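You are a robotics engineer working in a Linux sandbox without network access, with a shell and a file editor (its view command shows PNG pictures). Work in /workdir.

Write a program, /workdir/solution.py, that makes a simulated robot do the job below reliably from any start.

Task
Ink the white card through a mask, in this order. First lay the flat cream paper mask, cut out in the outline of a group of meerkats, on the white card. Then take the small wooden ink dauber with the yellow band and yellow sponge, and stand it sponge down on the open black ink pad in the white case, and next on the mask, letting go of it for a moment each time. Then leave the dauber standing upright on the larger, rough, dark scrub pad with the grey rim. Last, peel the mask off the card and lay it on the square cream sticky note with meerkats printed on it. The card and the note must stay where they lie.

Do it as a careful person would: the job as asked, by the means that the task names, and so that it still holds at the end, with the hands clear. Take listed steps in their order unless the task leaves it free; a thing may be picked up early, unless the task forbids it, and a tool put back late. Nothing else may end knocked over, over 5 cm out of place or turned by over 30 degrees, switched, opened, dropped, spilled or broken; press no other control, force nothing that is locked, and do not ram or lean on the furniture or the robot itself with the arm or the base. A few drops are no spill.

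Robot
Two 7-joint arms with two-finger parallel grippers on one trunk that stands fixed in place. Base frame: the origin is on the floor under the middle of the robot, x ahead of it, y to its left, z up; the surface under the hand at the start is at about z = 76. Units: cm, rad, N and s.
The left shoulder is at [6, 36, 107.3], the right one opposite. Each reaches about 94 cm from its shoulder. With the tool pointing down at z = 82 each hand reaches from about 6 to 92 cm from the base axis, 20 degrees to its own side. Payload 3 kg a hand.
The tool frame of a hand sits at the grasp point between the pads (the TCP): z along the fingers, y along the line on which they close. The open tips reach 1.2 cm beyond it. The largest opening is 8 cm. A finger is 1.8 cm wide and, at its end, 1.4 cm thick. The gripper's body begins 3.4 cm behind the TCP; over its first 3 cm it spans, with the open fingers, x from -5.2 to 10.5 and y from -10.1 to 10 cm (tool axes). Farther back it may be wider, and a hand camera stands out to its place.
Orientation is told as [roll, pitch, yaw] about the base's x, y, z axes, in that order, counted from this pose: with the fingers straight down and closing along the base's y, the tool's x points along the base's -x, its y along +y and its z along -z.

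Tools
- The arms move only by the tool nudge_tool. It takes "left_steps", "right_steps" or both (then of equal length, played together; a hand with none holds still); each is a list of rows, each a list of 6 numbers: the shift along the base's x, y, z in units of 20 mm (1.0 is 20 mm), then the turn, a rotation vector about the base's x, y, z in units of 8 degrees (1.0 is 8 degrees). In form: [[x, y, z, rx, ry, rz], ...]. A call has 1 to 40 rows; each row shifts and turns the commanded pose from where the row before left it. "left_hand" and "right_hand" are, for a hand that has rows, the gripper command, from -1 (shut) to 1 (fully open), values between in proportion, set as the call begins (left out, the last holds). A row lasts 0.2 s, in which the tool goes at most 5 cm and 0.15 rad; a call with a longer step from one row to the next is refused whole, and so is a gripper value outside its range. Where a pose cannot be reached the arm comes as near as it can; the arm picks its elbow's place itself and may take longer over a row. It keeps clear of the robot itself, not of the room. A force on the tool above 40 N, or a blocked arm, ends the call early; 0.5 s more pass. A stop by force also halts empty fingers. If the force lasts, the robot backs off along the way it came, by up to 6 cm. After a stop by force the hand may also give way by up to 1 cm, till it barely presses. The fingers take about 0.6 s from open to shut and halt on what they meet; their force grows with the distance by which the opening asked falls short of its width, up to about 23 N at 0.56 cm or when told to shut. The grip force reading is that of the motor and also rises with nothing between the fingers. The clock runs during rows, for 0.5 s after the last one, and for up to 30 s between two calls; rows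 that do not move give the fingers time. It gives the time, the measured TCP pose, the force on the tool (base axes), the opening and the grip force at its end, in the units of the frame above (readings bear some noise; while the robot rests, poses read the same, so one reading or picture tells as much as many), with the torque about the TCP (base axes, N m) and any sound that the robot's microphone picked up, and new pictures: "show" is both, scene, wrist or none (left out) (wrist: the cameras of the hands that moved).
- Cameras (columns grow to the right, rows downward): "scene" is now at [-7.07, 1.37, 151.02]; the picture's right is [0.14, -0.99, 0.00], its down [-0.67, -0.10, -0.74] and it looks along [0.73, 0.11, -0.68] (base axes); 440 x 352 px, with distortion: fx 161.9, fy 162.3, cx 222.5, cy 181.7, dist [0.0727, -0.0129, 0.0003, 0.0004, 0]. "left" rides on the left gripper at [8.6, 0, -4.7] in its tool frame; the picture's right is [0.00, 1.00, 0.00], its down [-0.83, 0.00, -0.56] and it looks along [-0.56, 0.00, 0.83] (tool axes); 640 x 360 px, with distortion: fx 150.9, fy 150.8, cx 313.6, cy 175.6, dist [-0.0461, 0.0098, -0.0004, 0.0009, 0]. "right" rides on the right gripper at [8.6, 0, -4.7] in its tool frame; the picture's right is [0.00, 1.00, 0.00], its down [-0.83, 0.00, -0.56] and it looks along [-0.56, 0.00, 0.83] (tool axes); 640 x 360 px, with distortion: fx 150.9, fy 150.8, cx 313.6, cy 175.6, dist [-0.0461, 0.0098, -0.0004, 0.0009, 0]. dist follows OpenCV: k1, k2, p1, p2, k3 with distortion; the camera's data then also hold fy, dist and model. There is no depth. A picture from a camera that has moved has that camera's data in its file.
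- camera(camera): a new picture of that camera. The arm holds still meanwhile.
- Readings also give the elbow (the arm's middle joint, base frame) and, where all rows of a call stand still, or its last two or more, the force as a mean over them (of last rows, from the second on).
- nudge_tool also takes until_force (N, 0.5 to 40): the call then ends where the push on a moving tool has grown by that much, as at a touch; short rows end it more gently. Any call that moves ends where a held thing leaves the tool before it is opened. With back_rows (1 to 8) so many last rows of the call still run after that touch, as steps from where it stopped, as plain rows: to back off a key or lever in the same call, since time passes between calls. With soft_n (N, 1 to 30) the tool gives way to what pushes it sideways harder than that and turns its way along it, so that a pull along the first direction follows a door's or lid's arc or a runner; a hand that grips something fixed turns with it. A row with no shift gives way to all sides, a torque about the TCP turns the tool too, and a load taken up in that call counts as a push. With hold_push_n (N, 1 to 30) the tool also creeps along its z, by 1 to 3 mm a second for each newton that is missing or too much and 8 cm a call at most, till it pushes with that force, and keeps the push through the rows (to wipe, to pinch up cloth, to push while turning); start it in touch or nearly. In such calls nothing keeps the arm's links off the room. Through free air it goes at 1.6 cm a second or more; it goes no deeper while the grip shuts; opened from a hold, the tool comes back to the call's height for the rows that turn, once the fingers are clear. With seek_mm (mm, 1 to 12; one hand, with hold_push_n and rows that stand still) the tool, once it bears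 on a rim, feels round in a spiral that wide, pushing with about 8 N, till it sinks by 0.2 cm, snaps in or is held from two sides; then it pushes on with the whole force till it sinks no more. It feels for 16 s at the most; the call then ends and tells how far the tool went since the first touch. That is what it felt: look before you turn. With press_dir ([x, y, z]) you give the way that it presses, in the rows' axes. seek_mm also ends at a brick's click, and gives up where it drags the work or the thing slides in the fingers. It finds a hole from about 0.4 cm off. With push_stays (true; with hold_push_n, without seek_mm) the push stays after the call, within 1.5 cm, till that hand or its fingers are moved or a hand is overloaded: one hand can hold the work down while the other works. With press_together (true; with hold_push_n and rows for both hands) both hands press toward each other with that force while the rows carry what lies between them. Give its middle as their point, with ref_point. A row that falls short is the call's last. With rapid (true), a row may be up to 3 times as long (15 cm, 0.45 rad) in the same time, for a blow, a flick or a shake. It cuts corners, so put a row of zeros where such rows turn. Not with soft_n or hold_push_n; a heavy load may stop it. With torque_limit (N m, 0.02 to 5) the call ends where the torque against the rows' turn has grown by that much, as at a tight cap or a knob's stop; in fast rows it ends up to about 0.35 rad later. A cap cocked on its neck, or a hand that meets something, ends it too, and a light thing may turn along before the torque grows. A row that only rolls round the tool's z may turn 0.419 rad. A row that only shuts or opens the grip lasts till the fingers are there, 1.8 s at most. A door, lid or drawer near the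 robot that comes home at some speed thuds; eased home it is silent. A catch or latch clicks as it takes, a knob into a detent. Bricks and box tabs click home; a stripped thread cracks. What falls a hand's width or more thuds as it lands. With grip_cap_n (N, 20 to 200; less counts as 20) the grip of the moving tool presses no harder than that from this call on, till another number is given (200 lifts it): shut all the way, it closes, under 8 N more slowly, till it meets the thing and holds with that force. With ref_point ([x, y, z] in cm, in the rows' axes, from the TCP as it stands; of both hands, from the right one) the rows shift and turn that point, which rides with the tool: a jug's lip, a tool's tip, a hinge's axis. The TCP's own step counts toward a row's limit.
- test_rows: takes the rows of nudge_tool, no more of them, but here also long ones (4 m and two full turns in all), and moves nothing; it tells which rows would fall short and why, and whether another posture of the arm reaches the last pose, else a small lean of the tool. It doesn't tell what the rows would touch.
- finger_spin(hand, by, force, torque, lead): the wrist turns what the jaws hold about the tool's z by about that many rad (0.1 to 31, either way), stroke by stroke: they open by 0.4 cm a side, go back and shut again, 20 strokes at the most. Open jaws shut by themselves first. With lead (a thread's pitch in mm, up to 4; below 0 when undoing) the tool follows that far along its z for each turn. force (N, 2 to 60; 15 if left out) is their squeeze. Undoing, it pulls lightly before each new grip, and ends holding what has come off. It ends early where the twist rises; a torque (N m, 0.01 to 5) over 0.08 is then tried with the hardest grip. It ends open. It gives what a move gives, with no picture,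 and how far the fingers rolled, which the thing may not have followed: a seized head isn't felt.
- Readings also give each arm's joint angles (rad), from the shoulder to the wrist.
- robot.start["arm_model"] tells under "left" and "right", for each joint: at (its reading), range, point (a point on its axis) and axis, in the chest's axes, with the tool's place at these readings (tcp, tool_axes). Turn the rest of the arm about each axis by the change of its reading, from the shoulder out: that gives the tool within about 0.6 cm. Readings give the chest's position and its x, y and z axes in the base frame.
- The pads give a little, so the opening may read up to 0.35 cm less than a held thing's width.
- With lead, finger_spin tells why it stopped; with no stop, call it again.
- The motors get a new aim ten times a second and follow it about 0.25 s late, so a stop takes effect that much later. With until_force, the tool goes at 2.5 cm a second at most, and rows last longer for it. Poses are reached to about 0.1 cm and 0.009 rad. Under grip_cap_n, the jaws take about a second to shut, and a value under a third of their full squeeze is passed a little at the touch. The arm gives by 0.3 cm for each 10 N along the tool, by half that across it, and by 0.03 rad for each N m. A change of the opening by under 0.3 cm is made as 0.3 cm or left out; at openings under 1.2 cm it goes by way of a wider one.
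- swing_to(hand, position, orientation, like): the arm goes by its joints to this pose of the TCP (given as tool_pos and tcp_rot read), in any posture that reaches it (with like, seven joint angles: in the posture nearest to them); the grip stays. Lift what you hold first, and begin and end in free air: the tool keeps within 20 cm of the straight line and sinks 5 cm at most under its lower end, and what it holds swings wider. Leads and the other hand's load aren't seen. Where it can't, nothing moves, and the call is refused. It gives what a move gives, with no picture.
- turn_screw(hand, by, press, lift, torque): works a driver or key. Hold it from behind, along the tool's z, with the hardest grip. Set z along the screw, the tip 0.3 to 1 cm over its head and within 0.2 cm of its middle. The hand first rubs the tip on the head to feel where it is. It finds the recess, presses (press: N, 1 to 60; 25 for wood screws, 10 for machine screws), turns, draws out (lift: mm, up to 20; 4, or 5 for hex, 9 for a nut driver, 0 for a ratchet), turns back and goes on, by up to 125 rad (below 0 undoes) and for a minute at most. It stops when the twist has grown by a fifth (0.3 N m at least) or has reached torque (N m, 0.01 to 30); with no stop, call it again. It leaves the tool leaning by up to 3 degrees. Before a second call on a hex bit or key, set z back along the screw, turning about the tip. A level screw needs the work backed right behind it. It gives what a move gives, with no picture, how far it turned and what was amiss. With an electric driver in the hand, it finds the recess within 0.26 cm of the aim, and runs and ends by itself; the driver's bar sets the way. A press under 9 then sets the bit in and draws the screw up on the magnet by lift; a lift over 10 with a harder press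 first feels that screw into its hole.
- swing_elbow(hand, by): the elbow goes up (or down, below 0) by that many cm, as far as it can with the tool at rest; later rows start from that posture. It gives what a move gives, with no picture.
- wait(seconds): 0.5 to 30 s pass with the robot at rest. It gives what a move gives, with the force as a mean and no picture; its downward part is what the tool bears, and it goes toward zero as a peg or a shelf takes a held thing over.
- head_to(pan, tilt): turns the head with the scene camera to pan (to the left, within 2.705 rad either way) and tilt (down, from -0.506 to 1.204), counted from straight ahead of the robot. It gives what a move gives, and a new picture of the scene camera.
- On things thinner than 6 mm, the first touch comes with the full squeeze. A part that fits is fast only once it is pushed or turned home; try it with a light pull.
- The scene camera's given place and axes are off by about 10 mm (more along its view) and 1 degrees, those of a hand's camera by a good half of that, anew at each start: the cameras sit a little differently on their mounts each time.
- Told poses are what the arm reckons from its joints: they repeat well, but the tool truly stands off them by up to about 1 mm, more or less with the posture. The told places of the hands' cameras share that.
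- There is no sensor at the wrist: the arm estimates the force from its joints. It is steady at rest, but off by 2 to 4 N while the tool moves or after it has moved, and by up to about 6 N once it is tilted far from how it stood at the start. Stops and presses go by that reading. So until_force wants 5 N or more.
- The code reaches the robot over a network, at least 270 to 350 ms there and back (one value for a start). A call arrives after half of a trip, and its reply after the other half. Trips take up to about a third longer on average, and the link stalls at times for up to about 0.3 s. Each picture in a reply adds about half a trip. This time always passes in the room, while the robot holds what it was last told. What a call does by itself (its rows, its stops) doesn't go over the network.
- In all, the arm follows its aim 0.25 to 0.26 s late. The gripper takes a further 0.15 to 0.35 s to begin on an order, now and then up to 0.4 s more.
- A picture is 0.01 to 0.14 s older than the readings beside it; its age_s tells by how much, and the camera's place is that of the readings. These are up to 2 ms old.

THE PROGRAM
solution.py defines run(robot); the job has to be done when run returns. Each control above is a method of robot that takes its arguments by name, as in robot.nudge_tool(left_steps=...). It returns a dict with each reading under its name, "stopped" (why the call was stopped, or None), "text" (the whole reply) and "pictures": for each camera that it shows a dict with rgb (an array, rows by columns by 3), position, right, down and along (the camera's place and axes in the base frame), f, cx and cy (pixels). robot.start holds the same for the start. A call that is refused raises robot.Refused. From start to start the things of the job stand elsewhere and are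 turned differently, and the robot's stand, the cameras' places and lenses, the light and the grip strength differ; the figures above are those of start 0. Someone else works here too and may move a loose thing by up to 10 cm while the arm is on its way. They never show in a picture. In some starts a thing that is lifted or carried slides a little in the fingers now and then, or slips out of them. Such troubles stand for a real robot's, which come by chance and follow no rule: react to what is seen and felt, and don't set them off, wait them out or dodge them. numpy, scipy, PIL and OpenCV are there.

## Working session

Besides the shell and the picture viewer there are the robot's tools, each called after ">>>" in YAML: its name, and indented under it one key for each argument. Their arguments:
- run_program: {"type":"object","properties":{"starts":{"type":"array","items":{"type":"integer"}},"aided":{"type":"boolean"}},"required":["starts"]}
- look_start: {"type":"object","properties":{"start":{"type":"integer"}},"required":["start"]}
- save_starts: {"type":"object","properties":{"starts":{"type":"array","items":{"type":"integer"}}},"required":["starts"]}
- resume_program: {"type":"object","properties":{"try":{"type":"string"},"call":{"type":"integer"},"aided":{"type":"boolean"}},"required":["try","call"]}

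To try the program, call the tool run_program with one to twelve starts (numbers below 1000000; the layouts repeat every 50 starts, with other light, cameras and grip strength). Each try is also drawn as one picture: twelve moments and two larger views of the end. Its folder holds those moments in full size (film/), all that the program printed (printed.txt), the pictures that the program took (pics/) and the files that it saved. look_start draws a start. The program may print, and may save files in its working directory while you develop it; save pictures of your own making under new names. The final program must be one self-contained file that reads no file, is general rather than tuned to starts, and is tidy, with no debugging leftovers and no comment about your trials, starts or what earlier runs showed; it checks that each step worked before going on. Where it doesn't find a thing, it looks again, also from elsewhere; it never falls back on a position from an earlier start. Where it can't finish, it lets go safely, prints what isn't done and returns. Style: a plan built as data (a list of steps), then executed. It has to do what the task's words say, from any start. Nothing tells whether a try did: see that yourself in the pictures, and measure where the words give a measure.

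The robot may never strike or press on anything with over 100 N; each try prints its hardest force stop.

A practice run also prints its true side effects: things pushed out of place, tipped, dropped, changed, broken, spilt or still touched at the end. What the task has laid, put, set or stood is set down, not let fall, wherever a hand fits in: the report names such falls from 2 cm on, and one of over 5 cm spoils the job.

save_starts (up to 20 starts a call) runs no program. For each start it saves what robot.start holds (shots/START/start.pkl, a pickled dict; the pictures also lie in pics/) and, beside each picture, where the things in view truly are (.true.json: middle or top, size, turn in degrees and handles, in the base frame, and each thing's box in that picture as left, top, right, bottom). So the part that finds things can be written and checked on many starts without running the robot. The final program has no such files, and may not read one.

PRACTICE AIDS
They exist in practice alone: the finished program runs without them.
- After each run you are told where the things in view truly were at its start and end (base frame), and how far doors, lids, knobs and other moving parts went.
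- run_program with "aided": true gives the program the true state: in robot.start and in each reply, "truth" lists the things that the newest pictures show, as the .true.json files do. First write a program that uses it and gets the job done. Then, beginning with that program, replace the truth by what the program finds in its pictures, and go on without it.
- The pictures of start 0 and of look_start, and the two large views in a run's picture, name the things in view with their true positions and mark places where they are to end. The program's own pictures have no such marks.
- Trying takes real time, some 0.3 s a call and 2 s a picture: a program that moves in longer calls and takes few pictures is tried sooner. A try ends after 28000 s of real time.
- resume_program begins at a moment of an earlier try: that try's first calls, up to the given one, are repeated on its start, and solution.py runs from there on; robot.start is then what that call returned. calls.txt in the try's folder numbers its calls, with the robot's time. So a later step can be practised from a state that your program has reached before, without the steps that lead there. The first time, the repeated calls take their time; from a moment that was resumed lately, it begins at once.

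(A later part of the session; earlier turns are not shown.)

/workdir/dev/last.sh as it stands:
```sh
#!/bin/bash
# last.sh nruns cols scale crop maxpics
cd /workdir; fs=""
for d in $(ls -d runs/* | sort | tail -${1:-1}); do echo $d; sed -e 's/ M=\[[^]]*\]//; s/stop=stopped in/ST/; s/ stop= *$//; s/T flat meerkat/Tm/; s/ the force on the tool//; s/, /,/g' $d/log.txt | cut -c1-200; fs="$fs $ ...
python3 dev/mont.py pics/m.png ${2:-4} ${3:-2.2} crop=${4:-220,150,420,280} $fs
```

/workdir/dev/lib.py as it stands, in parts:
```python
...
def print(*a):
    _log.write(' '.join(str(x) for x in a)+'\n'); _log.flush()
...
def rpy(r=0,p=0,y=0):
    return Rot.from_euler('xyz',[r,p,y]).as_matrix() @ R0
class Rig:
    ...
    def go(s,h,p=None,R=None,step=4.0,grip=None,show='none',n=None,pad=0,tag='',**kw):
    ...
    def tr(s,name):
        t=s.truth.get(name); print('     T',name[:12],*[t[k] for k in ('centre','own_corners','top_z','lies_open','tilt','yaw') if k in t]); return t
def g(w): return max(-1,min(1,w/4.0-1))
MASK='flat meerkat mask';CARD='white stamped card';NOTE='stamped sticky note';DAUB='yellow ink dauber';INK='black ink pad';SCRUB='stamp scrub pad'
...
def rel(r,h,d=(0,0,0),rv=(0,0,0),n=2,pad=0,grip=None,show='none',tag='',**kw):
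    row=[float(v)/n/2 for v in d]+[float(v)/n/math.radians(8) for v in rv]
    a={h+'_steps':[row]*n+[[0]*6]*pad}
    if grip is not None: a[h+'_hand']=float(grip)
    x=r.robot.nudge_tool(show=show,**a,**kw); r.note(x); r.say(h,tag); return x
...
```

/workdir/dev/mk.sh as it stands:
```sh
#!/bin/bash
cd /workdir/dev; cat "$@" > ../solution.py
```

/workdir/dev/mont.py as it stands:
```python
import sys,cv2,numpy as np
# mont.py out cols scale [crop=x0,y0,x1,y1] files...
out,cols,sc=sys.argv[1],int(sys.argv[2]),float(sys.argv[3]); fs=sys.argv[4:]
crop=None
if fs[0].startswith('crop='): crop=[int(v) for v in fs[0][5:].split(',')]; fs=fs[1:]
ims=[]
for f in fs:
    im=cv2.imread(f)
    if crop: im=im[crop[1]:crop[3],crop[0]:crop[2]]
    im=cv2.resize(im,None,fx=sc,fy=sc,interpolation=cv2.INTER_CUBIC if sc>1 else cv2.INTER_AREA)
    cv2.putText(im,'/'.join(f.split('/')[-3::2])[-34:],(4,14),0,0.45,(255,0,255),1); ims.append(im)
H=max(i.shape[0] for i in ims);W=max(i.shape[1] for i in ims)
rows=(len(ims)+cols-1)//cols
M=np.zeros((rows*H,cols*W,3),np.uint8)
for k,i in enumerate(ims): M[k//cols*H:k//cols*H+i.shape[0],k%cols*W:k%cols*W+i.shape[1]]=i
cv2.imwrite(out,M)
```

View /workdir/runs/013_start3/film.png

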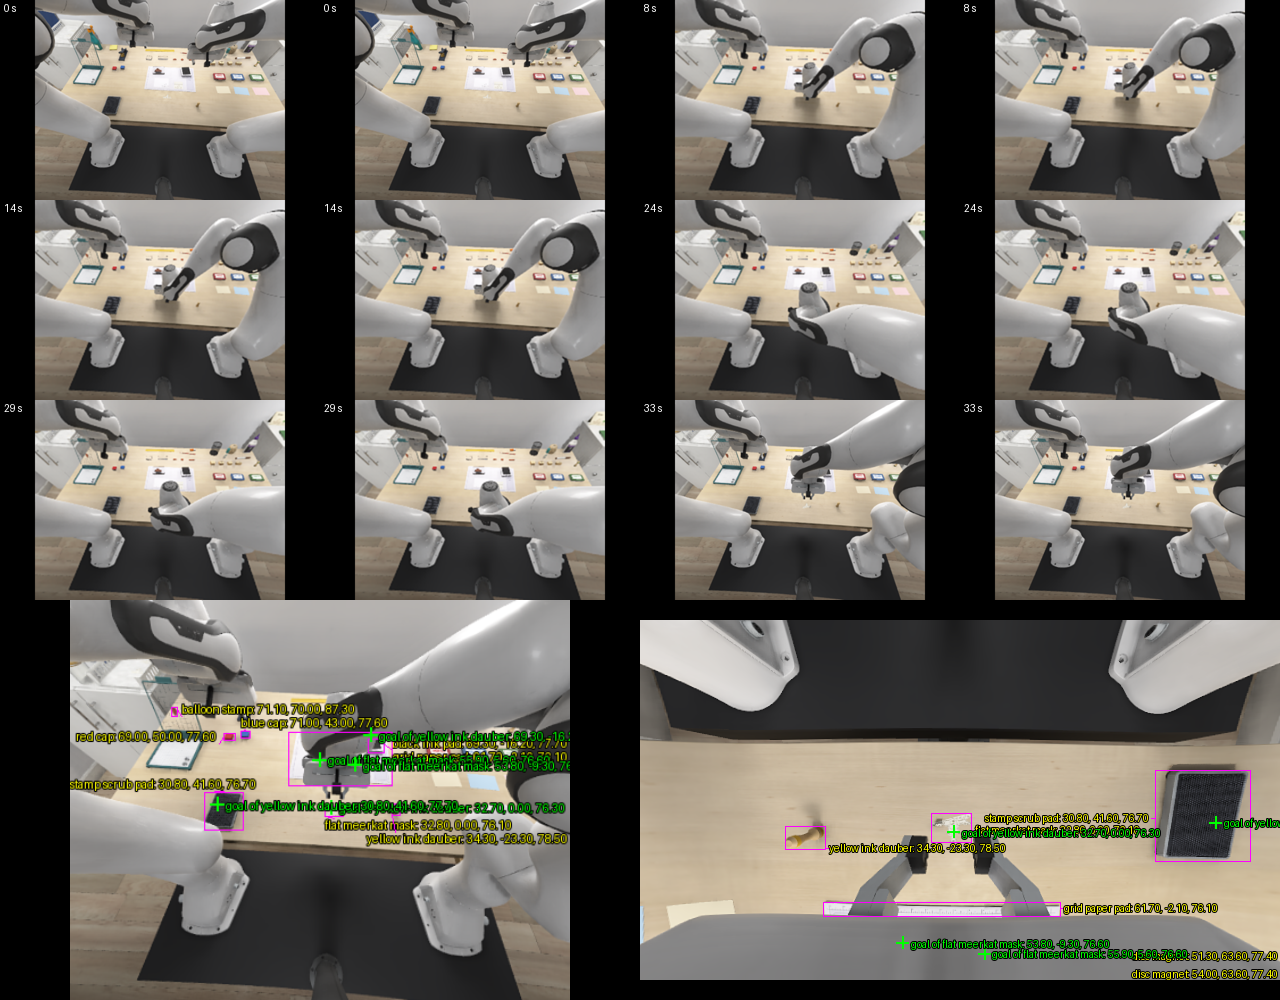

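```bash
cd /workdir; for i in 5 6 ; do echo "== e$i"; cat dev/e$i.py; done; for d in 008_start3 009_start3 009_start5; do echo == $d; cat runs/$d/log.txt 2>/dev/null | sed -e 's/ M=\[[^]]*\]//; s/stop=stopped in/ST/; s/ stop= *$//; s/T flat meerkat/Tm/; s/ the force on the tool//; s/, /,/g; s/ r=\[[^]]*\]//; s/right //' | cut -c1-130 | head -36; done
```

```text
== e5
def run(robot):
    r=Rig(robot); h='right'
    r.go('left',[50,35,105])
    m=np.array(r.tr(MASK)['centre'])
    w=3.6; th=-0.018
    r.go(h,[m[0]-0.5,m[1]+3.7-w/2,78],rpy(th),grip=g(w),pad=2)
    r.go(h,[m[0]-0.5,m[1]+3.7-w/2,77.7],rpy(th),pad=2)
    rel(r,h,[0,0,-1],n=8,until_force=5,tag='touch')
    rel(r,h,[0,0,-0.15],pad=2,tag='push',show='wrist')
    def step(th2,w2,slide=0):
        nonlocal th,w
        d=tcp_from_pin(th2,w2)-tcp_from_pin(th,w)
        rel(r,h,[0,d[0]+slide,d[1]],[th2-th,0,0],n=4,grip=g(w2),show='wrist',tag='%.2f %.1f'%(th2,w2)); r.tr(MASK)
        th,w=th2,w2
    step(th,3.1)
    step(0.1,3.1)
    step(0.2,3.1)
    step(0.3,3.1)
    step(0.4,2.8)
    step(0.4,2.2)
    step(0.3,1.5)
    step(0.1,1.2)
    step(0.0,0.0)
    rel(r,h,[0,0,5],n=5,show='wrist',tag='lift'); r.tr(MASK)
== e6
def run(robot):
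    r=Rig(robot); h='right'
    r.go('left',[50,35,105])
    m=np.array(r.tr(MASK)['centre'])
    if abs(m[0]-41.4)<1: P=Peel(r,h,m[:2]+[2.7,-0.6],(1,0),1,3.0)
    else: P=Peel(r,h,m[:2]+[-1.4,-0.5],(-1,0),-1,2.9)
    w=P.w
    P.step(P.th,w-0.5); P.step(P.th,w-0.9)
    P.step(0.15,w-0.9); P.step(0.35,w-0.9); P.step(0.35,1.3); P.step(0.1,1.3); P.step(0,0)
    rel(r,h,[0,0,5],n=5,show='wrist',tag='lift'); r.tr(MASK)
== 008_start3
           t=1.7 left p=[50.01,34.95,105.0] F=[-1.0,-1.2,0.5] w=7.99 g=0.0
     Tm [41.4,0.0,76.0] [[40.0,3.4,76.0],[40.0,-3.4,76.0],[43.9,-1.2,76.0],[44.1,-0.1,76.0]] 76.0 1.0
           t=4.7 p=[40.94,2.0,78.01] F=[0.7,0.7,1.7] w=3.59 g=0.0
           t=6.1 p=[40.88,1.85,77.67] F=[1.6,1.0,1.6] w=3.59 g=0.1
touch      t=8.2 p=[40.87,1.86,77.24] F=[1.1,1.3,2.8] w=3.59 g=0.1 ST row 6 (right hand): changed by as muc 
push       t=9.9 p=[40.87,1.86,77.24] F=[0.4,0.7,5.4] w=3.59 g=0.0
-0.02 3.1  t=12.1 p=[40.88,1.77,77.23] F=[0.0,3.1,6.7] w=3.03 g=0.0
     Tm [41.4,0.0,76.0] [[40.0,3.2,76.0],[40.0,-3.4,76.0],[43.9,-1.2,76.0],[44.1,-0.1,76.0]] 76.0 1.0
0.10 3.1   t=13.8 p=[40.91,1.43,77.52] F=[-1.4,0.1,4.4] w=3.07 g=0.1
     Tm [41.4,0.0,76.0] [[40.0,3.2,76.1],[40.0,-3.4,76.0],[43.9,-1.2,76.0],[44.1,-0.1,76.0]] 76.1 1.0
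0.20 3.1   t=15.6 p=[40.92,1.3,77.77] F=[1.5,-0.9,5.1] w=3.11 g=0.2
     Tm [41.4,0.0,76.0] [[40.0,3.2,76.1],[40.0,-3.4,76.0],[43.9,-1.2,76.0],[44.1,-0.1,76.0]] 76.1 1.0
0.30 3.1   t=17.4 p=[40.93,1.08,78.06] F=[1.1,0.5,4.0] w=3.07 g=0.0
     Tm [41.4,0.0,76.0] [[40.0,3.2,76.1],[40.0,-3.4,76.0],[43.9,-1.2,76.0],[44.1,-0.1,76.0]] 76.1 1.0
0.40 2.8   t=19.2 p=[40.89,0.8,78.21] F=[-0.5,0.5,3.1] w=2.7 g=0.1
     Tm [41.4,0.0,76.0] [[40.0,3.2,76.1],[40.0,-3.4,76.0],[43.9,-1.2,76.0],[44.1,-0.1,76.0]] 76.1 1.0
0.40 2.2   t=21.3 p=[40.88,0.59,78.1] F=[-0.6,3.4,4.6] w=2.11 g=0.1
     Tm [41.4,0.0,76.0] [[40.0,3.2,76.1],[40.0,-3.4,76.0],[43.9,-1.2,76.0],[44.1,-0.1,76.0]] 76.1 1.0
0.30 1.5   t=23.1 p=[40.89,0.42,77.83] F=[1.7,0.9,5.1] w=1.48 g=0.0
     Tm [41.4,0.0,76.0] [[40.0,3.2,76.1],[40.0,-3.4,76.0],[43.9,-1.2,76.0],[44.1,-0.1,76.0]] 76.1 1.0
0.10 1.2   t=24.9 p=[40.91,0.51,77.43] F=[0.6,0.1,5.7] w=1.15 g=0.1
     Tm [41.4,0.0,76.0] [[40.0,3.2,76.1],[40.0,-3.4,76.0],[43.9,-1.2,76.0],[44.1,-0.1,76.0]] 76.1 1.0
0.00 0.0   t=26.6 p=[40.93,0.18,77.27] F=[-0.2,3.5,7.9] w=0.0 g=16.6
     Tm [41.4,0.0,76.0] [[40.0,3.2,76.1],[40.0,-3.4,76.0],[43.9,-1.2,76.0],[44.1,-0.1,76.0]] 76.1 1.0
lift       t=28.7 p=[40.87,0.01,82.11] F=[0.4,1.2,1.5] w=0.0 g=17.5
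     Tm [41.4,0.0,76.0] [[40.0,3.2,76.1],[40.0,-3.4,76.0],[43.9,-1.2,76.0],[44.1,-0.1,76.0]] 76.1 1.0
== 009_start3
           t=1.7 left p=[50.01,34.95,105.0] F=[-1.0,-1.2,0.5] w=7.99 g=0.0
     Tm [41.4,0.0,76.0] [[40.0,3.4,76.0],[40.0,-3.4,76.0],[43.9,-1.2,76.0],[44.1,-0.1,76.0]] 76.0 1.0
           t=5.3 p=[42.84,-0.64,79.07] F=[-0.3,1.0,1.2] w=3.0 g=0.0
           t=6.7 p=[42.87,-0.59,77.68] F=[1.7,1.7,2.1] w=3.0 g=0.0
touch      t=8.7 p=[42.88,-0.63,77.23] F=[-0.2,0.3,2.7] w=3.0 g=0.3 ST row 6 (right hand): changed by as muc 
push       t=10.3 p=[42.92,-0.64,77.23] F=[-1.1,-0.2,6.4] w=3.0 g=0.4
-0.02 2.5  t=13.1 p=[42.79,-0.61,77.24] F=[2.1,0.1,5.2] w=2.55 g=0.0
     Tm [41.4,0.0,76.0] [[40.0,3.4,76.0],[40.0,-3.4,76.0],[43.7,-1.2,76.0],[43.8,-0.1,76.0]] 76.0 1.0
-0.02 2.1  t=15.3 p=[42.59,-0.6,77.25] F=[5.0,0.8,6.0] w=2.04 g=0.0
     Tm [41.4,0.0,76.0] [[40.0,3.4,76.0],[40.0,-3.4,76.0],[43.5,-1.2,76.0],[43.5,-0.1,76.0]] 76.0 1.0
0.15 2.1   t=17.1 p=[42.3,-0.61,77.62] F=[2.8,0.0,4.1] w=2.04 g=0.1
     Tm [41.4,0.0,76.0] [[40.0,3.4,76.0],[40.0,-3.4,76.0],[43.5,-1.2,76.0],[43.5,-0.1,76.0]] 76.0 1.0
0.35 2.1   t=18.9 p=[41.8,-0.6,78.02] F=[0.4,-0.3,3.7] w=2.04 g=0.2
     Tm [41.4,0.0,76.0] [[40.0,3.4,76.0],[40.0,-3.4,76.0],[43.5,-1.2,76.0],[43.5,-0.1,76.0]] 76.0 1.0
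0.35 1.3   t=21.1 p=[41.54,-0.56,77.84] F=[1.1,0.3,7.2] w=1.29 g=0.3
     Tm [41.5,0.0,76.0] [[40.0,3.4,76.0],[40.1,-3.4,76.0],[43.6,-1.2,76.0],[43.6,-0.1,76.0]] 76.0 1.0
0.10 1.3   t=22.9 p=[41.94,-0.58,77.46] F=[1.0,0.1,7.4] w=1.33 g=0.1
     Tm [41.5,0.0,76.0] [[40.0,3.4,76.0],[40.1,-3.4,76.0],[43.6,-1.2,76.0],[43.6,-0.1,76.0]] 76.0 1.0
0.00 0.0   t=24.6 p=[41.52,-0.61,77.29] F=[4.0,-0.3,5.4] w=0.0 g=18.0
     Tm [41.5,0.0,76.0] [[40.0,3.4,76.0],[40.1,-3.4,76.0],[43.6,-1.2,76.0],[43.6,-0.1,76.0]] 76.0 1.0
lift       t=26.6 p=[41.42,-0.65,82.08] F=[0.8,0.8,0.8] w=0.0 g=17.8
     Tm [41.5,0.0,76.0] [[40.0,3.4,76.0],[40.1,-3.4,76.0],[43.6,-1.2,76.0],[43.6,-0.1,76.0]] 76.0 1.0
== 009_start5
           t=1.5 left p=[49.93,35.01,104.98] F=[1.0,-0.6,-1.9] w=8.0 g=0.1
     Tm [46.4,-5.0,76.0] [[45.0,-1.6,76.0],[45.0,-8.4,76.0],[48.9,-6.2,76.0],[49.1,-5.1,76.0]] 76.0 1.0
           t=5.2 p=[46.1,-5.43,78.95] F=[-1.8,-1.4,0.0] w=2.9 g=0.1
           t=6.7 p=[46.15,-5.52,77.69] F=[-2.1,-1.1,-0.1] w=2.9 g=0.0
touch      t=8.7 p=[46.06,-5.47,77.32] F=[-4.3,0.9,3.3] w=2.9 g=0.1 ST row 6 (right hand): changed by as muc 
push       t=10.4 p=[46.09,-5.52,77.32] F=[-4.6,-0.7,5.3] w=2.93 g=0.7
-0.02 2.4  t=16.9 p=[46.27,-5.49,77.35] F=[-3.1,-2.1,1.0] w=2.41 g=0.4
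     Tm [46.5,-5.0,76.0] [[45.0,-1.6,76.0],[45.0,-8.4,76.0],[48.9,-6.2,76.0],[49.2,-5.1,76.0]] 76.0 1.0
-0.02 2.0  t=19.1 p=[46.57,-5.54,77.38] F=[-3.4,1.7,4.9] w=1.94 g=0.0
     Tm [46.7,-5.0,76.2] [[45.3,-1.7,76.0],[45.4,-8.4,76.0],[48.9,-6.2,76.0],[49.2,-5.1,76.0]] 76.6 1.0
0.15 2.0   t=21.0 p=[46.76,-5.52,77.66] F=[-4.3,-1.3,7.8] w=1.86 g=0.0
     Tm [46.6,-5.0,76.2] [[45.2,-1.7,76.0],[45.4,-8.4,76.0],[48.9,-6.2,76.0],[49.1,-5.1,76.0]] 76.7 1.0
0.35 2.0   t=22.9 p=[47.11,-5.55,78.06] F=[-3.9,-1.6,7.6] w=1.88 g=0.0
     Tm [46.6,-5.0,76.2] [[45.2,-1.7,76.0],[45.4,-8.4,76.0],[48.9,-6.2,76.0],[49.1,-5.1,76.0]] 76.7 1.0
0.35 1.3   t=24.9 p=[47.31,-5.55,77.95] F=[-6.9,-0.2,7.0] w=1.19 g=0.1
     Tm [46.6,-5.0,76.2] [[45.2,-1.7,76.0],[45.4,-8.4,76.0],[48.9,-6.2,76.0],[49.1,-5.1,76.1]] 76.7 1.0
0.10 1.3   t=26.8 p=[46.93,-5.53,77.54] F=[-6.0,-0.4,9.2] w=1.22 g=0.0
     Tm [46.7,-5.0,76.2] [[45.2,-1.7,76.0],[45.4,-8.4,76.0],[48.9,-6.2,76.0],[49.1,-5.1,76.1]] 76.5 1.0
0.00 0.0   t=28.8 p=[47.49,-5.58,77.38] F=[-1.1,0.7,1.2] w=0.2 g=1.9 ST row 4 (right hand): passed its limit  
     Tm [47.4,-5.1,76.1] [[46.6,-1.7,76.3],[46.0,-8.3,76.0],[49.2,-6.2,76.1],[49.4,-5.1,76.1]] 77.0 1.0
lift       t=30.9 p=[47.52,-5.56,82.39] F=[-2.5,-1.4,0.4] w=0.2 g=1.4
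     Tm [47.4,-5.0,81.1] [[46.4,-1.7,81.3],[46.2,-8.3,80.7],[49.2,-6.2,81.0],[49.3,-5.0,81.1]] 82.0 1.0
```

```bash
cd /workdir/dev; cat > e11.py <<'EOF'
def T(r,name):
    t=r.truth[name]; print('   ',name[:6],t['centre'],t['own_corners'],t['top_z'])
def drag(r,h,name,xy,z0,R,push,d,w=0.3,tag=''):
    r.go(h,[xy[0],xy[1],z0+2],R,grip=g(w),pad=1)
    r.go(h,[xy[0],xy[1],z0+0.6],R,pad=2)
    rel(r,h,[0,0,-1.5],n=12,until_force=5,tag='touch'+tag)
    rel(r,h,[0,0,-push],pad=2,tag='push')
    rel(r,h,np.array(d)/2,n=4,pad=2,tag='drag')
    rel(r,h,np.array(d)/2,n=4,pad=2,tag='drag')
    rel(r,h,[0,0,3],show='wrist',tag='up'); T(r,name)
def run(robot):
    r=Rig(robot); h='right'
    r.go('left',[50,35,105])
    m=np.array(r.tr(MASK)['centre'])
    drag(r,h,MASK,m[:2]+[-0.2,0],77.3,rpy(),0.0,[0,1.0,0],tag='flat0')
    m=np.array(r.truth[MASK]['centre'])
    drag(r,h,MASK,m[:2]+[-0.2,0],77.3,rpy(),0.12,[0,1.0,0],tag='flat')
    m=np.array(r.truth[MASK]['centre'])
    drag(r,h,MASK,m[:2]+[-0.2,0],77.5,rpy(0,-0.5,0),0.12,[0,1.0,0],tag='pitch')
    m=np.array(r.truth[MASK]['centre'])
    drag(r,h,MASK,m[:2]+[-0.6,0.5],77.6,rpy(0.3,0,0),0.12,[0,1.0,0],tag='roll')
    c=np.array(r.truth[CARD]['centre'])
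    drag(r,h,CARD,c[:2],77.6,rpy(),0.12,[0,1.0,0],tag='card')
    c=np.array(r.truth[NOTE]['centre'])
    drag(r,h,NOTE,c[:2]-[1.5,0],77.6,rpy(),0.12,[0,1.0,0],tag='note')
EOF
./mk.sh lib.py e11.py
cat > lg.sh <<'EOF'
#!/bin/bash
cd /workdir
for d in $(ls -d runs/* | sort | tail -${1:-1}); do echo $d; sed -e 's/ M=\[[^]]*\]//; s/stop=stopped in/ST/; s/ stop= *$//; s/T flat meerkat/Tm/; s/ the force on the tool//; s/, /,/g; s/ r=\[[^]]*\]//; s/right //; s/(right hand)//; s/ t=[0-9.]*//; s/changed by as.*//' $d/log.txt | grep -v '^ *p=' | grep -v '^ *left p=' | cut -c1-${2:-130}; done
EOF
chmod +x lg.sh
```

```text
(no output)
```

>>> run_program:
  starts: [3]
  aided: true

```text
start 3: the program ran to its end; ended at 78 s after 43 calls; force stops 2, the hardest at 40 N; side effects: none; picture: runs/014_start3/film.png
truly, at the start (base frame, cm): flat meerkat mask middle [41.4, 0.0, 76.0], its own corners [[40.0, 3.4, 76.0], [40.0, -3.4, 76.0], [43.9, -1.2, 76.0], [44.1, -0.1, 76.0]], 100% lying open; white stamped card middle [55.9, 5.6, 76.3], its own corners [[50.8, 11.9, 76.3], [50.8, -0.8, 76.3], [61.0, -0.8, 76.3], [61.0, 11.9, 76.3]], 100% lying open; yellow ink dauber middle [34.3, -23.3, 78.5], turned 70.0 degrees; black ink pad middle [69.3, -16.2, 77.7], turned -84.0 degrees; stamp scrub pad middle [30.8, 41.6, 76.7], turned -180.0 degrees; stamped sticky note middle [53.8, -9.3, 76.5], its own corners [[50.0, -5.5, 76.3], [50.0, -13.1, 76.3], [57.6, -13.0, 76.8], [57.5, -5.4, 76.8]], 100% lying open; ink pad lid middle [69.3, -16.2, 76.7], turned -84.0 degrees; grid paper pad middle [61.7, -2.1, 76.1], turned -90.0 degrees; meerkat stamp middle [69.1, 9.4, 78.3], turned -87.0 degrees; large acrylic block middle [69.8, 8.9, 77.1],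 turned -86.0 degrees; cream card middle [51.5, -46.0, 76.0], its own corners [[47.5, -41.0, 76.0], [48.1, -51.4, 76.0], [55.5, -51.0, 76.0], [54.9, -40.6, 76.0]], 100% lying open; lid of the red ink pad middle [64.7, -45.0, 77.7], turned to -0.0 degrees (shut 0.0, open 170.0); red ink pad middle [65.0, -45.0, 76.7], turned -90.0 degrees; blue cap middle [71.0, 43.0, 77.6], turned -90.0 degrees; blue ink cube middle [71.0, 43.0, 76.8], turned -90.0 degrees; small acrylic block middle [87.0, 20.0, 76.8], turned -95.0 degrees
truly, at the end (base frame, cm): flat meerkat mask middle [41.4, 0.0, 76.0], its own corners [[40.0, 3.4, 76.0], [40.0, -3.4, 76.0], [43.9, -1.2, 76.0], [44.1, -0.1, 76.0]], 100% lying open; white stamped card middle [56.0, 6.6, 76.3], its own corners [[50.9, 13.0, 76.3], [50.9, 0.3, 76.3], [61.1, 0.3, 76.3], [61.1, 13.0, 76.3]], 100% lying open; yellow ink dauber middle [34.3, -23.3, 78.5], turned 70.0 degrees; black ink pad middle [69.3, -16.1, 77.7], turned -84.0 degrees; stamp scrub pad middle [30.8, 41.6, 76.7], turned -180.0 degrees; stamped sticky note middle [53.9, -9.1, 76.5], its own corners [[50.1, -5.4, 76.3], [50.2, -13.0, 76.3], [57.7, -12.9, 76.8], [57.6, -5.3, 76.8]], 100% lying open; grid paper pad middle [61.8, -2.0, 76.1], turned -90.0 degrees; ink pad lid middle [69.3, -16.1, 76.7], turned -84.0 degrees; meerkat stamp middle [69.2, 9.5, 78.3], turned -87.0 degrees; large acrylic block middle [69.9, 9.0, 77.1], turned -86.0 degrees; blue cap middle [71.0, 43.0, 77.6], turned -90.0 degrees; grass cling stamp middle [87.6, -6.0, 76.2], turned -84.0 degrees; star cling stamp middle [87.6, -13.5, 76.2], turned -100.0 degrees; blue ink cube middle [71.0, 43.0, 76.8], turned -90.0 degrees; red cap middle [69.0, 50.0, 77.6], turned -90.0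 degrees; red ink cube middle [69.0, 50.0, 76.8], turned -90.0 degrees
truly, parts that move: lid of the red ink pad turns from 0 (shut) to 170 (open) degrees: -0 at the start, -0 to -0 on the way, -0 at the end
```

```bash
/workdir/dev/lg.sh
```

```text
runs/014_start3
     Tm [41.4,0.0,76.0] [[40.0,3.4,76.0],[40.0,-3.4,76.0],[43.9,-1.2,76.0],[44.1,-0.1,76.0]] 76.0 1.0
touchflat0 p=[41.18,-0.03,77.26] F=[0.3,1.4,2.3] w=0.3 g=0.0 ST row 7 : 
push       p=[41.19,-0.03,77.26] F=[0.2,1.4,2.3] w=0.3 g=0.0
drag       p=[41.27,0.43,77.3] F=[0.9,-0.4,1.2] w=0.3 g=0.1
drag       p=[41.22,0.96,77.28] F=[1.1,0.4,1.7] w=0.3 g=0.0
up         p=[41.21,0.9,80.22] F=[2.1,0.7,-0.1] w=0.3 g=0.0
    flat m [41.4,0.0,76.0] [[40.0,3.4,76.0],[40.0,-3.4,76.0],[43.9,-1.2,76.0],[44.1,-0.1,76.0]] 76.0
touchflat  p=[41.21,0.02,77.28] F=[0.7,0.3,2.4] w=0.3 g=0.0 ST row 8 : 
push       p=[41.21,0.02,77.27] F=[0.2,-0.3,3.9] w=0.3 g=0.1
drag       p=[41.19,0.5,77.29] F=[-0.8,-1.3,5.1] w=0.3 g=0.2
drag       p=[41.22,0.88,77.29] F=[1.5,0.6,2.7] w=0.3 g=0.2 ST row 6 : passed its limit  
up         p=[41.2,0.87,80.23] F=[0.8,0.5,0.5] w=0.3 g=0.1
    flat m [41.4,0.0,76.0] [[40.0,3.4,76.0],[40.0,-3.4,76.0],[43.9,-1.2,76.0],[44.1,-0.1,76.0]] 76.0
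touchpitch p=[41.14,-0.03,77.58] F=[-0.4,0.2,4.0] w=0.3 g=0.1 ST row 7 : 
push       p=[41.1,0.01,77.56] F=[-2.5,-1.9,8.5] w=0.3 g=0.0
drag       p=[41.1,0.49,77.54] F=[-0.7,-0.2,7.5] w=0.3 g=0.2
drag       p=[41.15,0.99,77.58] F=[0.3,1.0,6.5] w=0.3 g=0.0
up         p=[41.17,0.98,80.44] F=[-0.1,-0.3,1.0] w=0.3 g=0.3
    flat m [41.4,0.0,76.0] [[40.0,3.4,76.0],[40.0,-3.4,76.0],[43.9,-1.2,76.0],[44.1,-0.1,76.0]] 76.0
touchroll  p=[40.81,0.57,77.67] F=[1.5,-0.2,4.4] w=0.3 g=0.3 ST row 7 : 
push       p=[40.81,0.55,77.66] F=[1.3,0.5,5.1] w=0.3 g=0.0
drag       p=[40.73,0.97,77.69] F=[0.5,-0.6,3.7] w=0.3 g=0.1
drag       p=[40.79,1.47,77.67] F=[1.2,-2.4,8.4] w=0.33 g=0.1
up         p=[40.77,1.44,80.57] F=[0.2,0.4,0.6] w=0.3 g=0.1
    flat m [41.4,0.0,76.0] [[40.0,3.4,76.0],[40.0,-3.4,76.0],[43.9,-1.2,76.0],[44.1,-0.1,76.0]] 76.0
touchcard  p=[55.95,5.61,77.58] F=[0.7,0.5,1.8] w=0.3 g=0.1 ST row 9 : 
push       p=[55.87,5.6,77.56] F=[0.7,0.9,4.2] w=0.3 g=0.1
drag       p=[55.91,6.04,77.57] F=[-0.3,-1.7,5.3] w=0.3 g=0.0
drag       p=[55.88,6.55,77.57] F=[1.5,-1.1,5.0] w=0.3 g=0.1
up         p=[55.87,6.62,80.45] F=[0.3,1.4,0.3] w=0.3 g=0.1
    white  [55.8,6.5,76.3] [[50.7,12.8,76.3],[50.8,0.1,76.3],[60.9,0.2,76.3],[60.9,12.9,76.3]] 76.3
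touchnote  p=[52.29,-9.29,77.5] F=[0.0,-0.6,3.8] w=0.3 g=0.0 ST row 9 : 
push       p=[52.29,-9.29,77.49] F=[-0.4,-0.8,6.1] w=0.3 g=0.2
drag       p=[52.26,-8.96,77.58] F=[1.9,0.0,4.7] w=0.3 g=0.3 ST row 4 : passed its limit  
drag       p=[52.27,-8.65,77.55] F=[2.3,-2.4,5.2] w=0.3 g=0.7
up         p=[52.31,-8.61,80.43] F=[1.1,0.3,0.4] w=0.3 g=0.0
    stampe [53.9,-9.1,76.5] [[50.1,-5.4,76.3],[50.2,-13.0,76.3],[57.7,-12.9,76.8],[57.6,-5.3,76.8]] 76.8
```

```bash
cd /workdir/dev; cat > x.py <<'EOF'
def T(r,name=MASK):
    t=r.truth[name]; print('   ',name[:6],t['centre'],t['own_corners'],t['top_z'])
def drag(r,h,name,xy,z0,R,push,d,w=0.3,tag=''):
    r.go(h,[xy[0],xy[1],z0+2],R,grip=g(w),pad=1)
    r.go(h,[xy[0],xy[1],z0+0.6],R,pad=2)
    rel(r,h,[0,0,-1.5],n=12,until_force=5,tag='touch'+tag)
    rel(r,h,[0,0,-push],pad=2,tag='push')
    rel(r,h,np.array(d)/2,n=4,pad=2,tag='drag')
    rel(r,h,np.array(d)/2,n=4,pad=2,tag='drag')
    rel(r,h,[0,0,3],show='wrist',tag='up'); T(r,name)
EOF
cat > e12.py <<'EOF'
def run(robot):
    r=Rig(robot); h='right'
    r.go('left',[50,35,105])
    drag(r,h,'cream card',[51.5,-46],77.3,rpy(),0.12,[0,1.0,0],tag='cream')
    r.go(h,[45,-20,90])
    m=np.array(r.tr(MASK)['centre'])
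    r.go(h,[m[0]-0.9,m[1],79],rpy(),grip=g(7.6),pad=2)
    r.go(h,[m[0]-0.9,m[1],77.7],rpy(),pad=2)
    rel(r,h,[0,0,-1.5],n=12,until_force=5,tag='touch')
    rel(r,h,n=3,grip=g(6.4),show='wrist',tag='sq'); T(r)
    rel(r,h,[0,0,0.3],n=3,show='wrist',tag='lift'); T(r)
    rel(r,h,[0,0,0.5],n=3,show='wrist',tag='lift'); T(r)
    rel(r,h,[0,0,4],n=5,show='wrist',tag='lift'); T(r)
EOF
./mk.sh lib.py x.py e12.py
```

```text
(no output)
```

>>> run_program:
  starts: [3]
  aided: true

```text
start 3: the program ran to its end; ended at 31 s after 16 calls; force stops 0; side effects: mask is still touched; picture: runs/015_start3/film.png
truly, at the start (base frame, cm): flat meerkat mask middle [41.4, 0.0, 76.0], its own corners [[40.0, 3.4, 76.0], [40.0, -3.4, 76.0], [43.9, -1.2, 76.0], [44.1, -0.1, 76.0]], 100% lying open; white stamped card middle [55.9, 5.6, 76.3], its own corners [[50.8, 11.9, 76.3], [50.8, -0.8, 76.3], [61.0, -0.8, 76.3], [61.0, 11.9, 76.3]], 100% lying open; yellow ink dauber middle [34.3, -23.3, 78.5], turned 70.0 degrees; black ink pad middle [69.3, -16.2, 77.7], turned -84.0 degrees; stamp scrub pad middle [30.8, 41.6, 76.7], turned -180.0 degrees; stamped sticky note middle [53.8, -9.3, 76.5], its own corners [[50.0, -5.5, 76.3], [50.0, -13.1, 76.3], [57.6, -13.0, 76.8], [57.5, -5.4, 76.8]], 100% lying open; ink pad lid middle [69.3, -16.2, 76.7], turned -84.0 degrees; grid paper pad middle [61.7, -2.1, 76.1], turned -90.0 degrees; meerkat stamp middle [69.1, 9.4, 78.3], turned -87.0 degrees; large acrylic block middle [69.8, 8.9, 77.1], turned -86.0 degrees; cream card middle [51.5, -46.0, 76.0], its own corners [[47.5, -41.0, 76.0], [48.1, -51.4, 76.0], [55.5, -51.0, 76.0], [54.9, -40.6, 76.0]], 100% lying open; lid of the red ink pad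 middle [64.7, -45.0, 77.7], turned to -0.0 degrees (shut 0.0, open 170.0); red ink pad middle [65.0, -45.0, 76.7], turned -90.0 degrees; blue cap middle [71.0, 43.0, 77.6], turned -90.0 degrees; blue ink cube middle [71.0, 43.0, 76.8], turned -90.0 degrees; small acrylic block middle [87.0, 20.0, 76.8], turned -95.0 degrees
truly, at the end (base frame, cm): flat meerkat mask middle [40.2, -0.2, 79.3], its own corners [[40.0, 3.1, 80.9], [40.3, -3.1, 81.0], [39.5, -1.5, 77.0], [39.2, -0.4, 76.8]], 59% lying open; white stamped card middle [55.9, 5.6, 76.3], its own corners [[50.8, 11.9, 76.3], [50.8, -0.8, 76.3], [61.0, -0.8, 76.3], [61.0, 11.9, 76.3]], 100% lying open; yellow ink dauber middle [34.3, -23.3, 78.5], turned 70.0 degrees; black ink pad middle [69.3, -16.2, 77.7], turned -84.0 degrees; stamp scrub pad middle [30.8, 41.6, 76.7], turned -180.0 degrees; stamped sticky note middle [53.8, -9.3, 76.5], its own corners [[50.0, -5.5, 76.3], [50.0, -13.1, 76.3], [57.6, -13.0, 76.8], [57.5, -5.4, 76.8]], 100% lying open; grid paper pad middle [61.7, -2.1, 76.1], turned -90.0 degrees; meerkat stamp middle [69.1, 9.4, 78.3], turned -87.0 degrees; large acrylic block middle [69.8, 8.9, 77.1], turned -86.0 degrees; ink pad lid middle [69.3, -16.2, 76.7], turned -84.0 degrees; blue cap middle [71.0, 43.0, 77.6], turned -90.0 degrees; blue ink cube middle [71.0, 43.0, 76.8], turned -90.0 degrees; red cap middle [69.0, 50.0, 77.6], turned -90.0 degrees; red ink cube middle [69.0, 50.0, 76.8], turned -90.0 degrees; disc magnet middle [51.3, 63.6, 77.4], turned -90.0 degrees; disc magnet middle [54.0, 63.6, 77.4], turned -90.0 degrees
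truly, parts that move: lid of the red ink pad turns from 0 (shut) to 170 (open) degrees: -0 at the start, -0 to -0 on the way, -0 at the end; lid of the blue ink pad turns from 0 (shut) to 170 (open) degrees: -0 at the start, -0 to -0 on the way, -0 at the end; lid of the green ink pad turns from 0 (shut) to 170 (open) degrees: -0 at the start, -0 to -0 on the way, -0 at the end
```

```bash
/workdir/dev/lg.sh; /workdir/dev/last.sh 1 3 2.5 220,150,420,280 >/dev/null
```

```text
runs/015_start3
touchcream p=[51.49,-45.97,77.29] F=[1.1,0.8,3.0] w=0.3 g=0.0 ST row 7 : 
push       p=[51.49,-45.97,77.28] F=[0.5,0.7,5.3] w=0.3 g=0.0
drag       p=[51.51,-45.49,77.3] F=[0.8,-0.5,4.2] w=0.3 g=0.1
drag       p=[51.53,-45.03,77.3] F=[1.2,-2.1,3.7] w=0.3 g=0.0
up         p=[51.45,-45.01,80.15] F=[2.3,0.7,0.4] w=0.3 g=0.0
    cream  [51.5,-45.1,76.0] [[47.6,-40.0,76.0],[48.1,-50.5,76.0],[55.5,-50.1,76.0],[55.0,-39.6,76.0]] 76.0
     Tm [41.4,0.0,76.0] [[40.0,3.4,76.0],[40.0,-3.4,76.0],[43.9,-1.2,76.0],[44.1,-0.1,76.0]] 76.0 1.0
touch      p=[40.56,-0.06,77.19] F=[1.1,-0.5,3.1] w=7.58 g=0.1 ST row 7 : 
sq         p=[40.56,-0.07,77.19] F=[1.0,-0.4,3.1] w=6.4 g=0.7
    flat m [41.6,-0.1,76.3] [[40.0,3.1,76.0],[40.0,-3.1,76.1],[44.1,-1.3,76.3],[44.3,-0.2,76.0]] 77.1
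lift       p=[40.57,-0.05,77.52] F=[0.4,-0.9,1.6] w=6.4 g=0.1
    flat m [41.6,-0.1,76.6] [[40.0,3.1,76.4],[40.0,-3.1,76.5],[44.1,-1.3,76.2],[44.3,-0.2,76.0]] 77.4
lift       p=[40.53,0.04,78.0] F=[2.4,0.0,0.7] w=6.4 g=0.0
    flat m [41.6,0.0,77.0] [[40.0,3.2,76.9],[40.0,-3.0,77.0],[44.0,-1.2,76.3],[44.2,-0.1,76.0]] 77.9
lift       p=[40.51,-0.09,82.02] F=[0.5,0.9,1.2] w=6.4 g=0.1
    flat m [40.1,-0.2,79.4] [[40.0,3.1,80.9],[40.3,-3.1,81.0],[39.1,-1.5,77.1],[38.8,-0.4,76.9]] 81.0
```

View /workdir/pics/m.png

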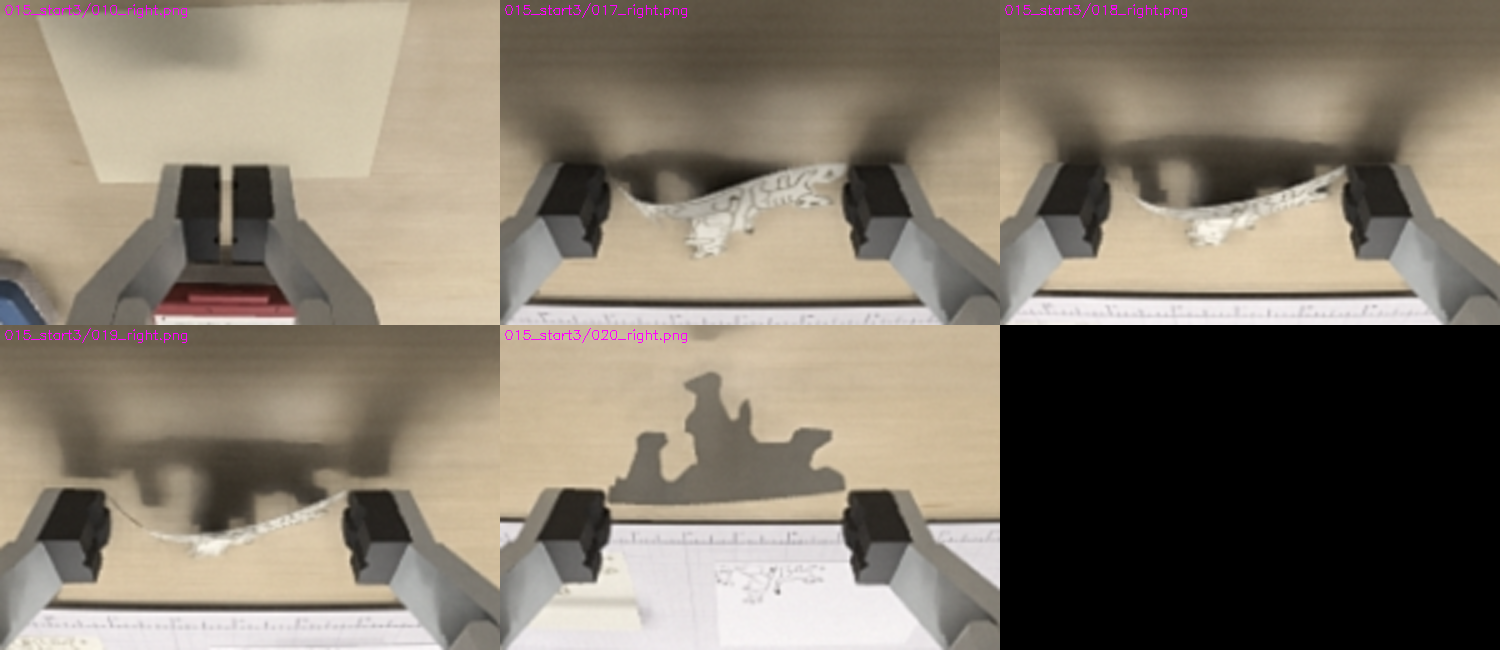

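```bash
cd /workdir/dev; cat > e13.py <<'EOF'
def run(robot):
    r=Rig(robot); h='right'
    r.go('left',[50,35,105])
    m=np.array(r.tr(MASK)['centre'])
    w=5.2; R=rpy(0,0,math.pi/2)
    c=[m[0]+2.75+0.3-w/2,m[1]-0.5]
    r.go(h,c+[79],R,grip=g(w),pad=2)
    r.go(h,c+[77.7],R,pad=2)
    rel(r,h,[0,0,-1.5],n=12,until_force=5,tag='touch')
    rel(r,h,[-0.6,0,0],n=4,show='wrist',tag='adv'); T(r)
    for d in ([-0.3,0,0.3],[-0.3,0,0.5],[-0.4,0,0.7],[-0.5,0,0.7],[-0.7,0,0.7],[-0.8,0,0.5],[-0.8,0,0.3]):
        rel(r,h,d,n=3,show='wrist',tag='up'); T(r)
EOF
./mk.sh lib.py x.py e13.py
```

```text
(no output)
```

>>> run_program:
  starts: [3]
  aided: true

```text
start 3: the program ran to its end; ended at 22 s after 12 calls; force stops 0; side effects: none; picture: runs/016_start3/film.png
truly, at the start (base frame, cm): flat meerkat mask middle [41.4, 0.0, 76.0], its own corners [[40.0, 3.4, 76.0], [40.0, -3.4, 76.0], [43.9, -1.2, 76.0], [44.1, -0.1, 76.0]], 100% lying open; white stamped card middle [55.9, 5.6, 76.3], its own corners [[50.8, 11.9, 76.3], [50.8, -0.8, 76.3], [61.0, -0.8, 76.3], [61.0, 11.9, 76.3]], 100% lying open; yellow ink dauber middle [34.3, -23.3, 78.5], turned 70.0 degrees; black ink pad middle [69.3, -16.2, 77.7], turned -84.0 degrees; stamp scrub pad middle [30.8, 41.6, 76.7], turned -180.0 degrees; stamped sticky note middle [53.8, -9.3, 76.5], its own corners [[50.0, -5.5, 76.3], [50.0, -13.1, 76.3], [57.6, -13.0, 76.8], [57.5, -5.4, 76.8]], 100% lying open; ink pad lid middle [69.3, -16.2, 76.7], turned -84.0 degrees; grid paper pad middle [61.7, -2.1, 76.1], turned -90.0 degrees; meerkat stamp middle [69.1, 9.4, 78.3], turned -87.0 degrees; large acrylic block middle [69.8, 8.9, 77.1], turned -86.0 degrees; cream card middle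 [51.5, -46.0, 76.0], its own corners [[47.5, -41.0, 76.0], [48.1, -51.4, 76.0], [55.5, -51.0, 76.0], [54.9, -40.6, 76.0]], 100% lying open; lid of the red ink pad middle [64.7, -45.0, 77.7], turned to -0.0 degrees (shut 0.0, open 170.0); red ink pad middle [65.0, -45.0, 76.7], turned -90.0 degrees; blue cap middle [71.0, 43.0, 77.6], turned -90.0 degrees; blue ink cube middle [71.0, 43.0, 76.8], turned -90.0 degrees; small acrylic block middle [87.0, 20.0, 76.8], turned -95.0 degrees
truly, at the end (base frame, cm): flat meerkat mask middle [41.4, 0.0, 76.0], its own corners [[40.0, 3.4, 76.0], [40.0, -3.4, 76.0], [43.5, -1.2, 76.3], [43.6, -0.1, 76.3]], 100% lying open; white stamped card middle [55.9, 5.6, 76.3], its own corners [[50.8, 11.9, 76.3], [50.8, -0.8, 76.3], [61.0, -0.8, 76.3], [61.0, 11.9, 76.3]], 100% lying open; yellow ink dauber middle [34.3, -23.3, 78.5], turned 70.0 degrees; black ink pad middle [69.3, -16.2, 77.7], turned -84.0 degrees; stamp scrub pad middle [30.8, 41.6, 76.7], turned -180.0 degrees; stamped sticky note middle [53.8, -9.3, 76.5], its own corners [[50.0, -5.5, 76.3], [50.0, -13.1, 76.3], [57.6, -13.0, 76.8], [57.5, -5.4, 76.8]], 100% lying open; grid paper pad middle [61.7, -2.1, 76.1], turned -90.0 degrees; meerkat stamp middle [69.1, 9.4, 78.3], turned -87.0 degrees; large acrylic block middle [69.8, 8.9, 77.1], turned -86.0 degrees; blue cap middle [71.0, 43.0, 77.6], turned -90.0 degrees; ink pad lid middle [69.3, -16.2, 76.7], turned -84.0 degrees; blue ink cube middle [71.0, 43.0, 76.8], turned -90.0 degrees; red cap middle [69.0, 50.0, 77.6], turned -90.0 degrees; red ink cube middle [69.0, 50.0, 76.8], turned -90.0 degrees; disc magnet middle [51.3, 63.6, 77.4], turned -90.0 degrees; disc magnet middle [54.0, 63.6, 77.4],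 turned -90.0 degrees
truly, parts that move: lid of the red ink pad turns from 0 (shut) to 170 (open) degrees: -0 at the start, -0 to -0 on the way, -0 at the end
```

```bash
/workdir/dev/lg.sh; /workdir/dev/last.sh 1 4 2.0 220,150,420,280 >/dev/null
```

```text
runs/016_start3
     Tm [41.4,0.0,76.0] [[40.0,3.4,76.0],[40.0,-3.4,76.0],[43.9,-1.2,76.0],[44.1,-0.1,76.0]] 76.0 1.0
touch      p=[41.88,-0.52,77.18] F=[1.2,0.6,2.6] w=5.22 g=0.1 ST row 7 : 
adv        p=[41.23,-0.54,77.19] F=[3.0,0.8,1.5] w=5.22 g=0.3
    flat m [41.4,0.0,76.0] [[40.0,3.4,76.0],[40.0,-3.4,76.0],[43.7,-1.2,76.0],[43.8,-0.1,76.0]] 76.0
up         p=[40.94,-0.52,77.48] F=[1.7,0.7,1.7] w=5.22 g=0.0
    flat m [41.4,0.0,76.0] [[40.0,3.4,76.0],[40.0,-3.4,76.0],[43.5,-1.2,76.3],[43.5,-0.1,76.3]] 76.4
up         p=[40.64,-0.58,78.0] F=[2.2,1.6,0.8] w=5.22 g=0.0
    flat m [41.4,0.0,76.1] [[40.0,3.4,76.0],[40.0,-3.4,76.0],[43.2,-1.2,76.8],[43.2,-0.1,76.8]] 76.8
up         p=[40.34,-0.5,78.67] F=[0.7,-0.2,-0.1] w=5.22 g=0.2
    flat m [41.4,0.0,76.0] [[40.0,3.4,76.0],[40.0,-3.4,76.0],[43.5,-1.2,76.3],[43.6,-0.1,76.3]] 76.3
up         p=[39.79,-0.53,79.35] F=[2.1,1.1,0.7] w=5.22 g=0.0
    flat m [41.4,0.0,76.0] [[40.0,3.4,76.0],[40.0,-3.4,76.0],[43.5,-1.2,76.3],[43.6,-0.1,76.3]] 76.3
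up         p=[39.07,-0.52,80.02] F=[0.2,0.1,-1.1] w=5.22 g=0.0
    flat m [41.4,0.0,76.0] [[40.0,3.4,76.0],[40.0,-3.4,76.0],[43.5,-1.2,76.3],[43.6,-0.1,76.3]] 76.3
up         p=[38.23,-0.54,80.59] F=[0.1,0.8,1.0] w=5.22 g=0.1
    flat m [41.4,0.0,76.0] [[40.0,3.4,76.0],[40.0,-3.4,76.0],[43.5,-1.2,76.3],[43.6,-0.1,76.3]] 76.3
up         p=[37.39,-0.5,80.91] F=[1.5,0.9,2.4] w=5.22 g=0.1
    flat m [41.4,0.0,76.0] [[40.0,3.4,76.0],[40.0,-3.4,76.0],[43.5,-1.2,76.3],[43.6,-0.1,76.3]] 76.3
```

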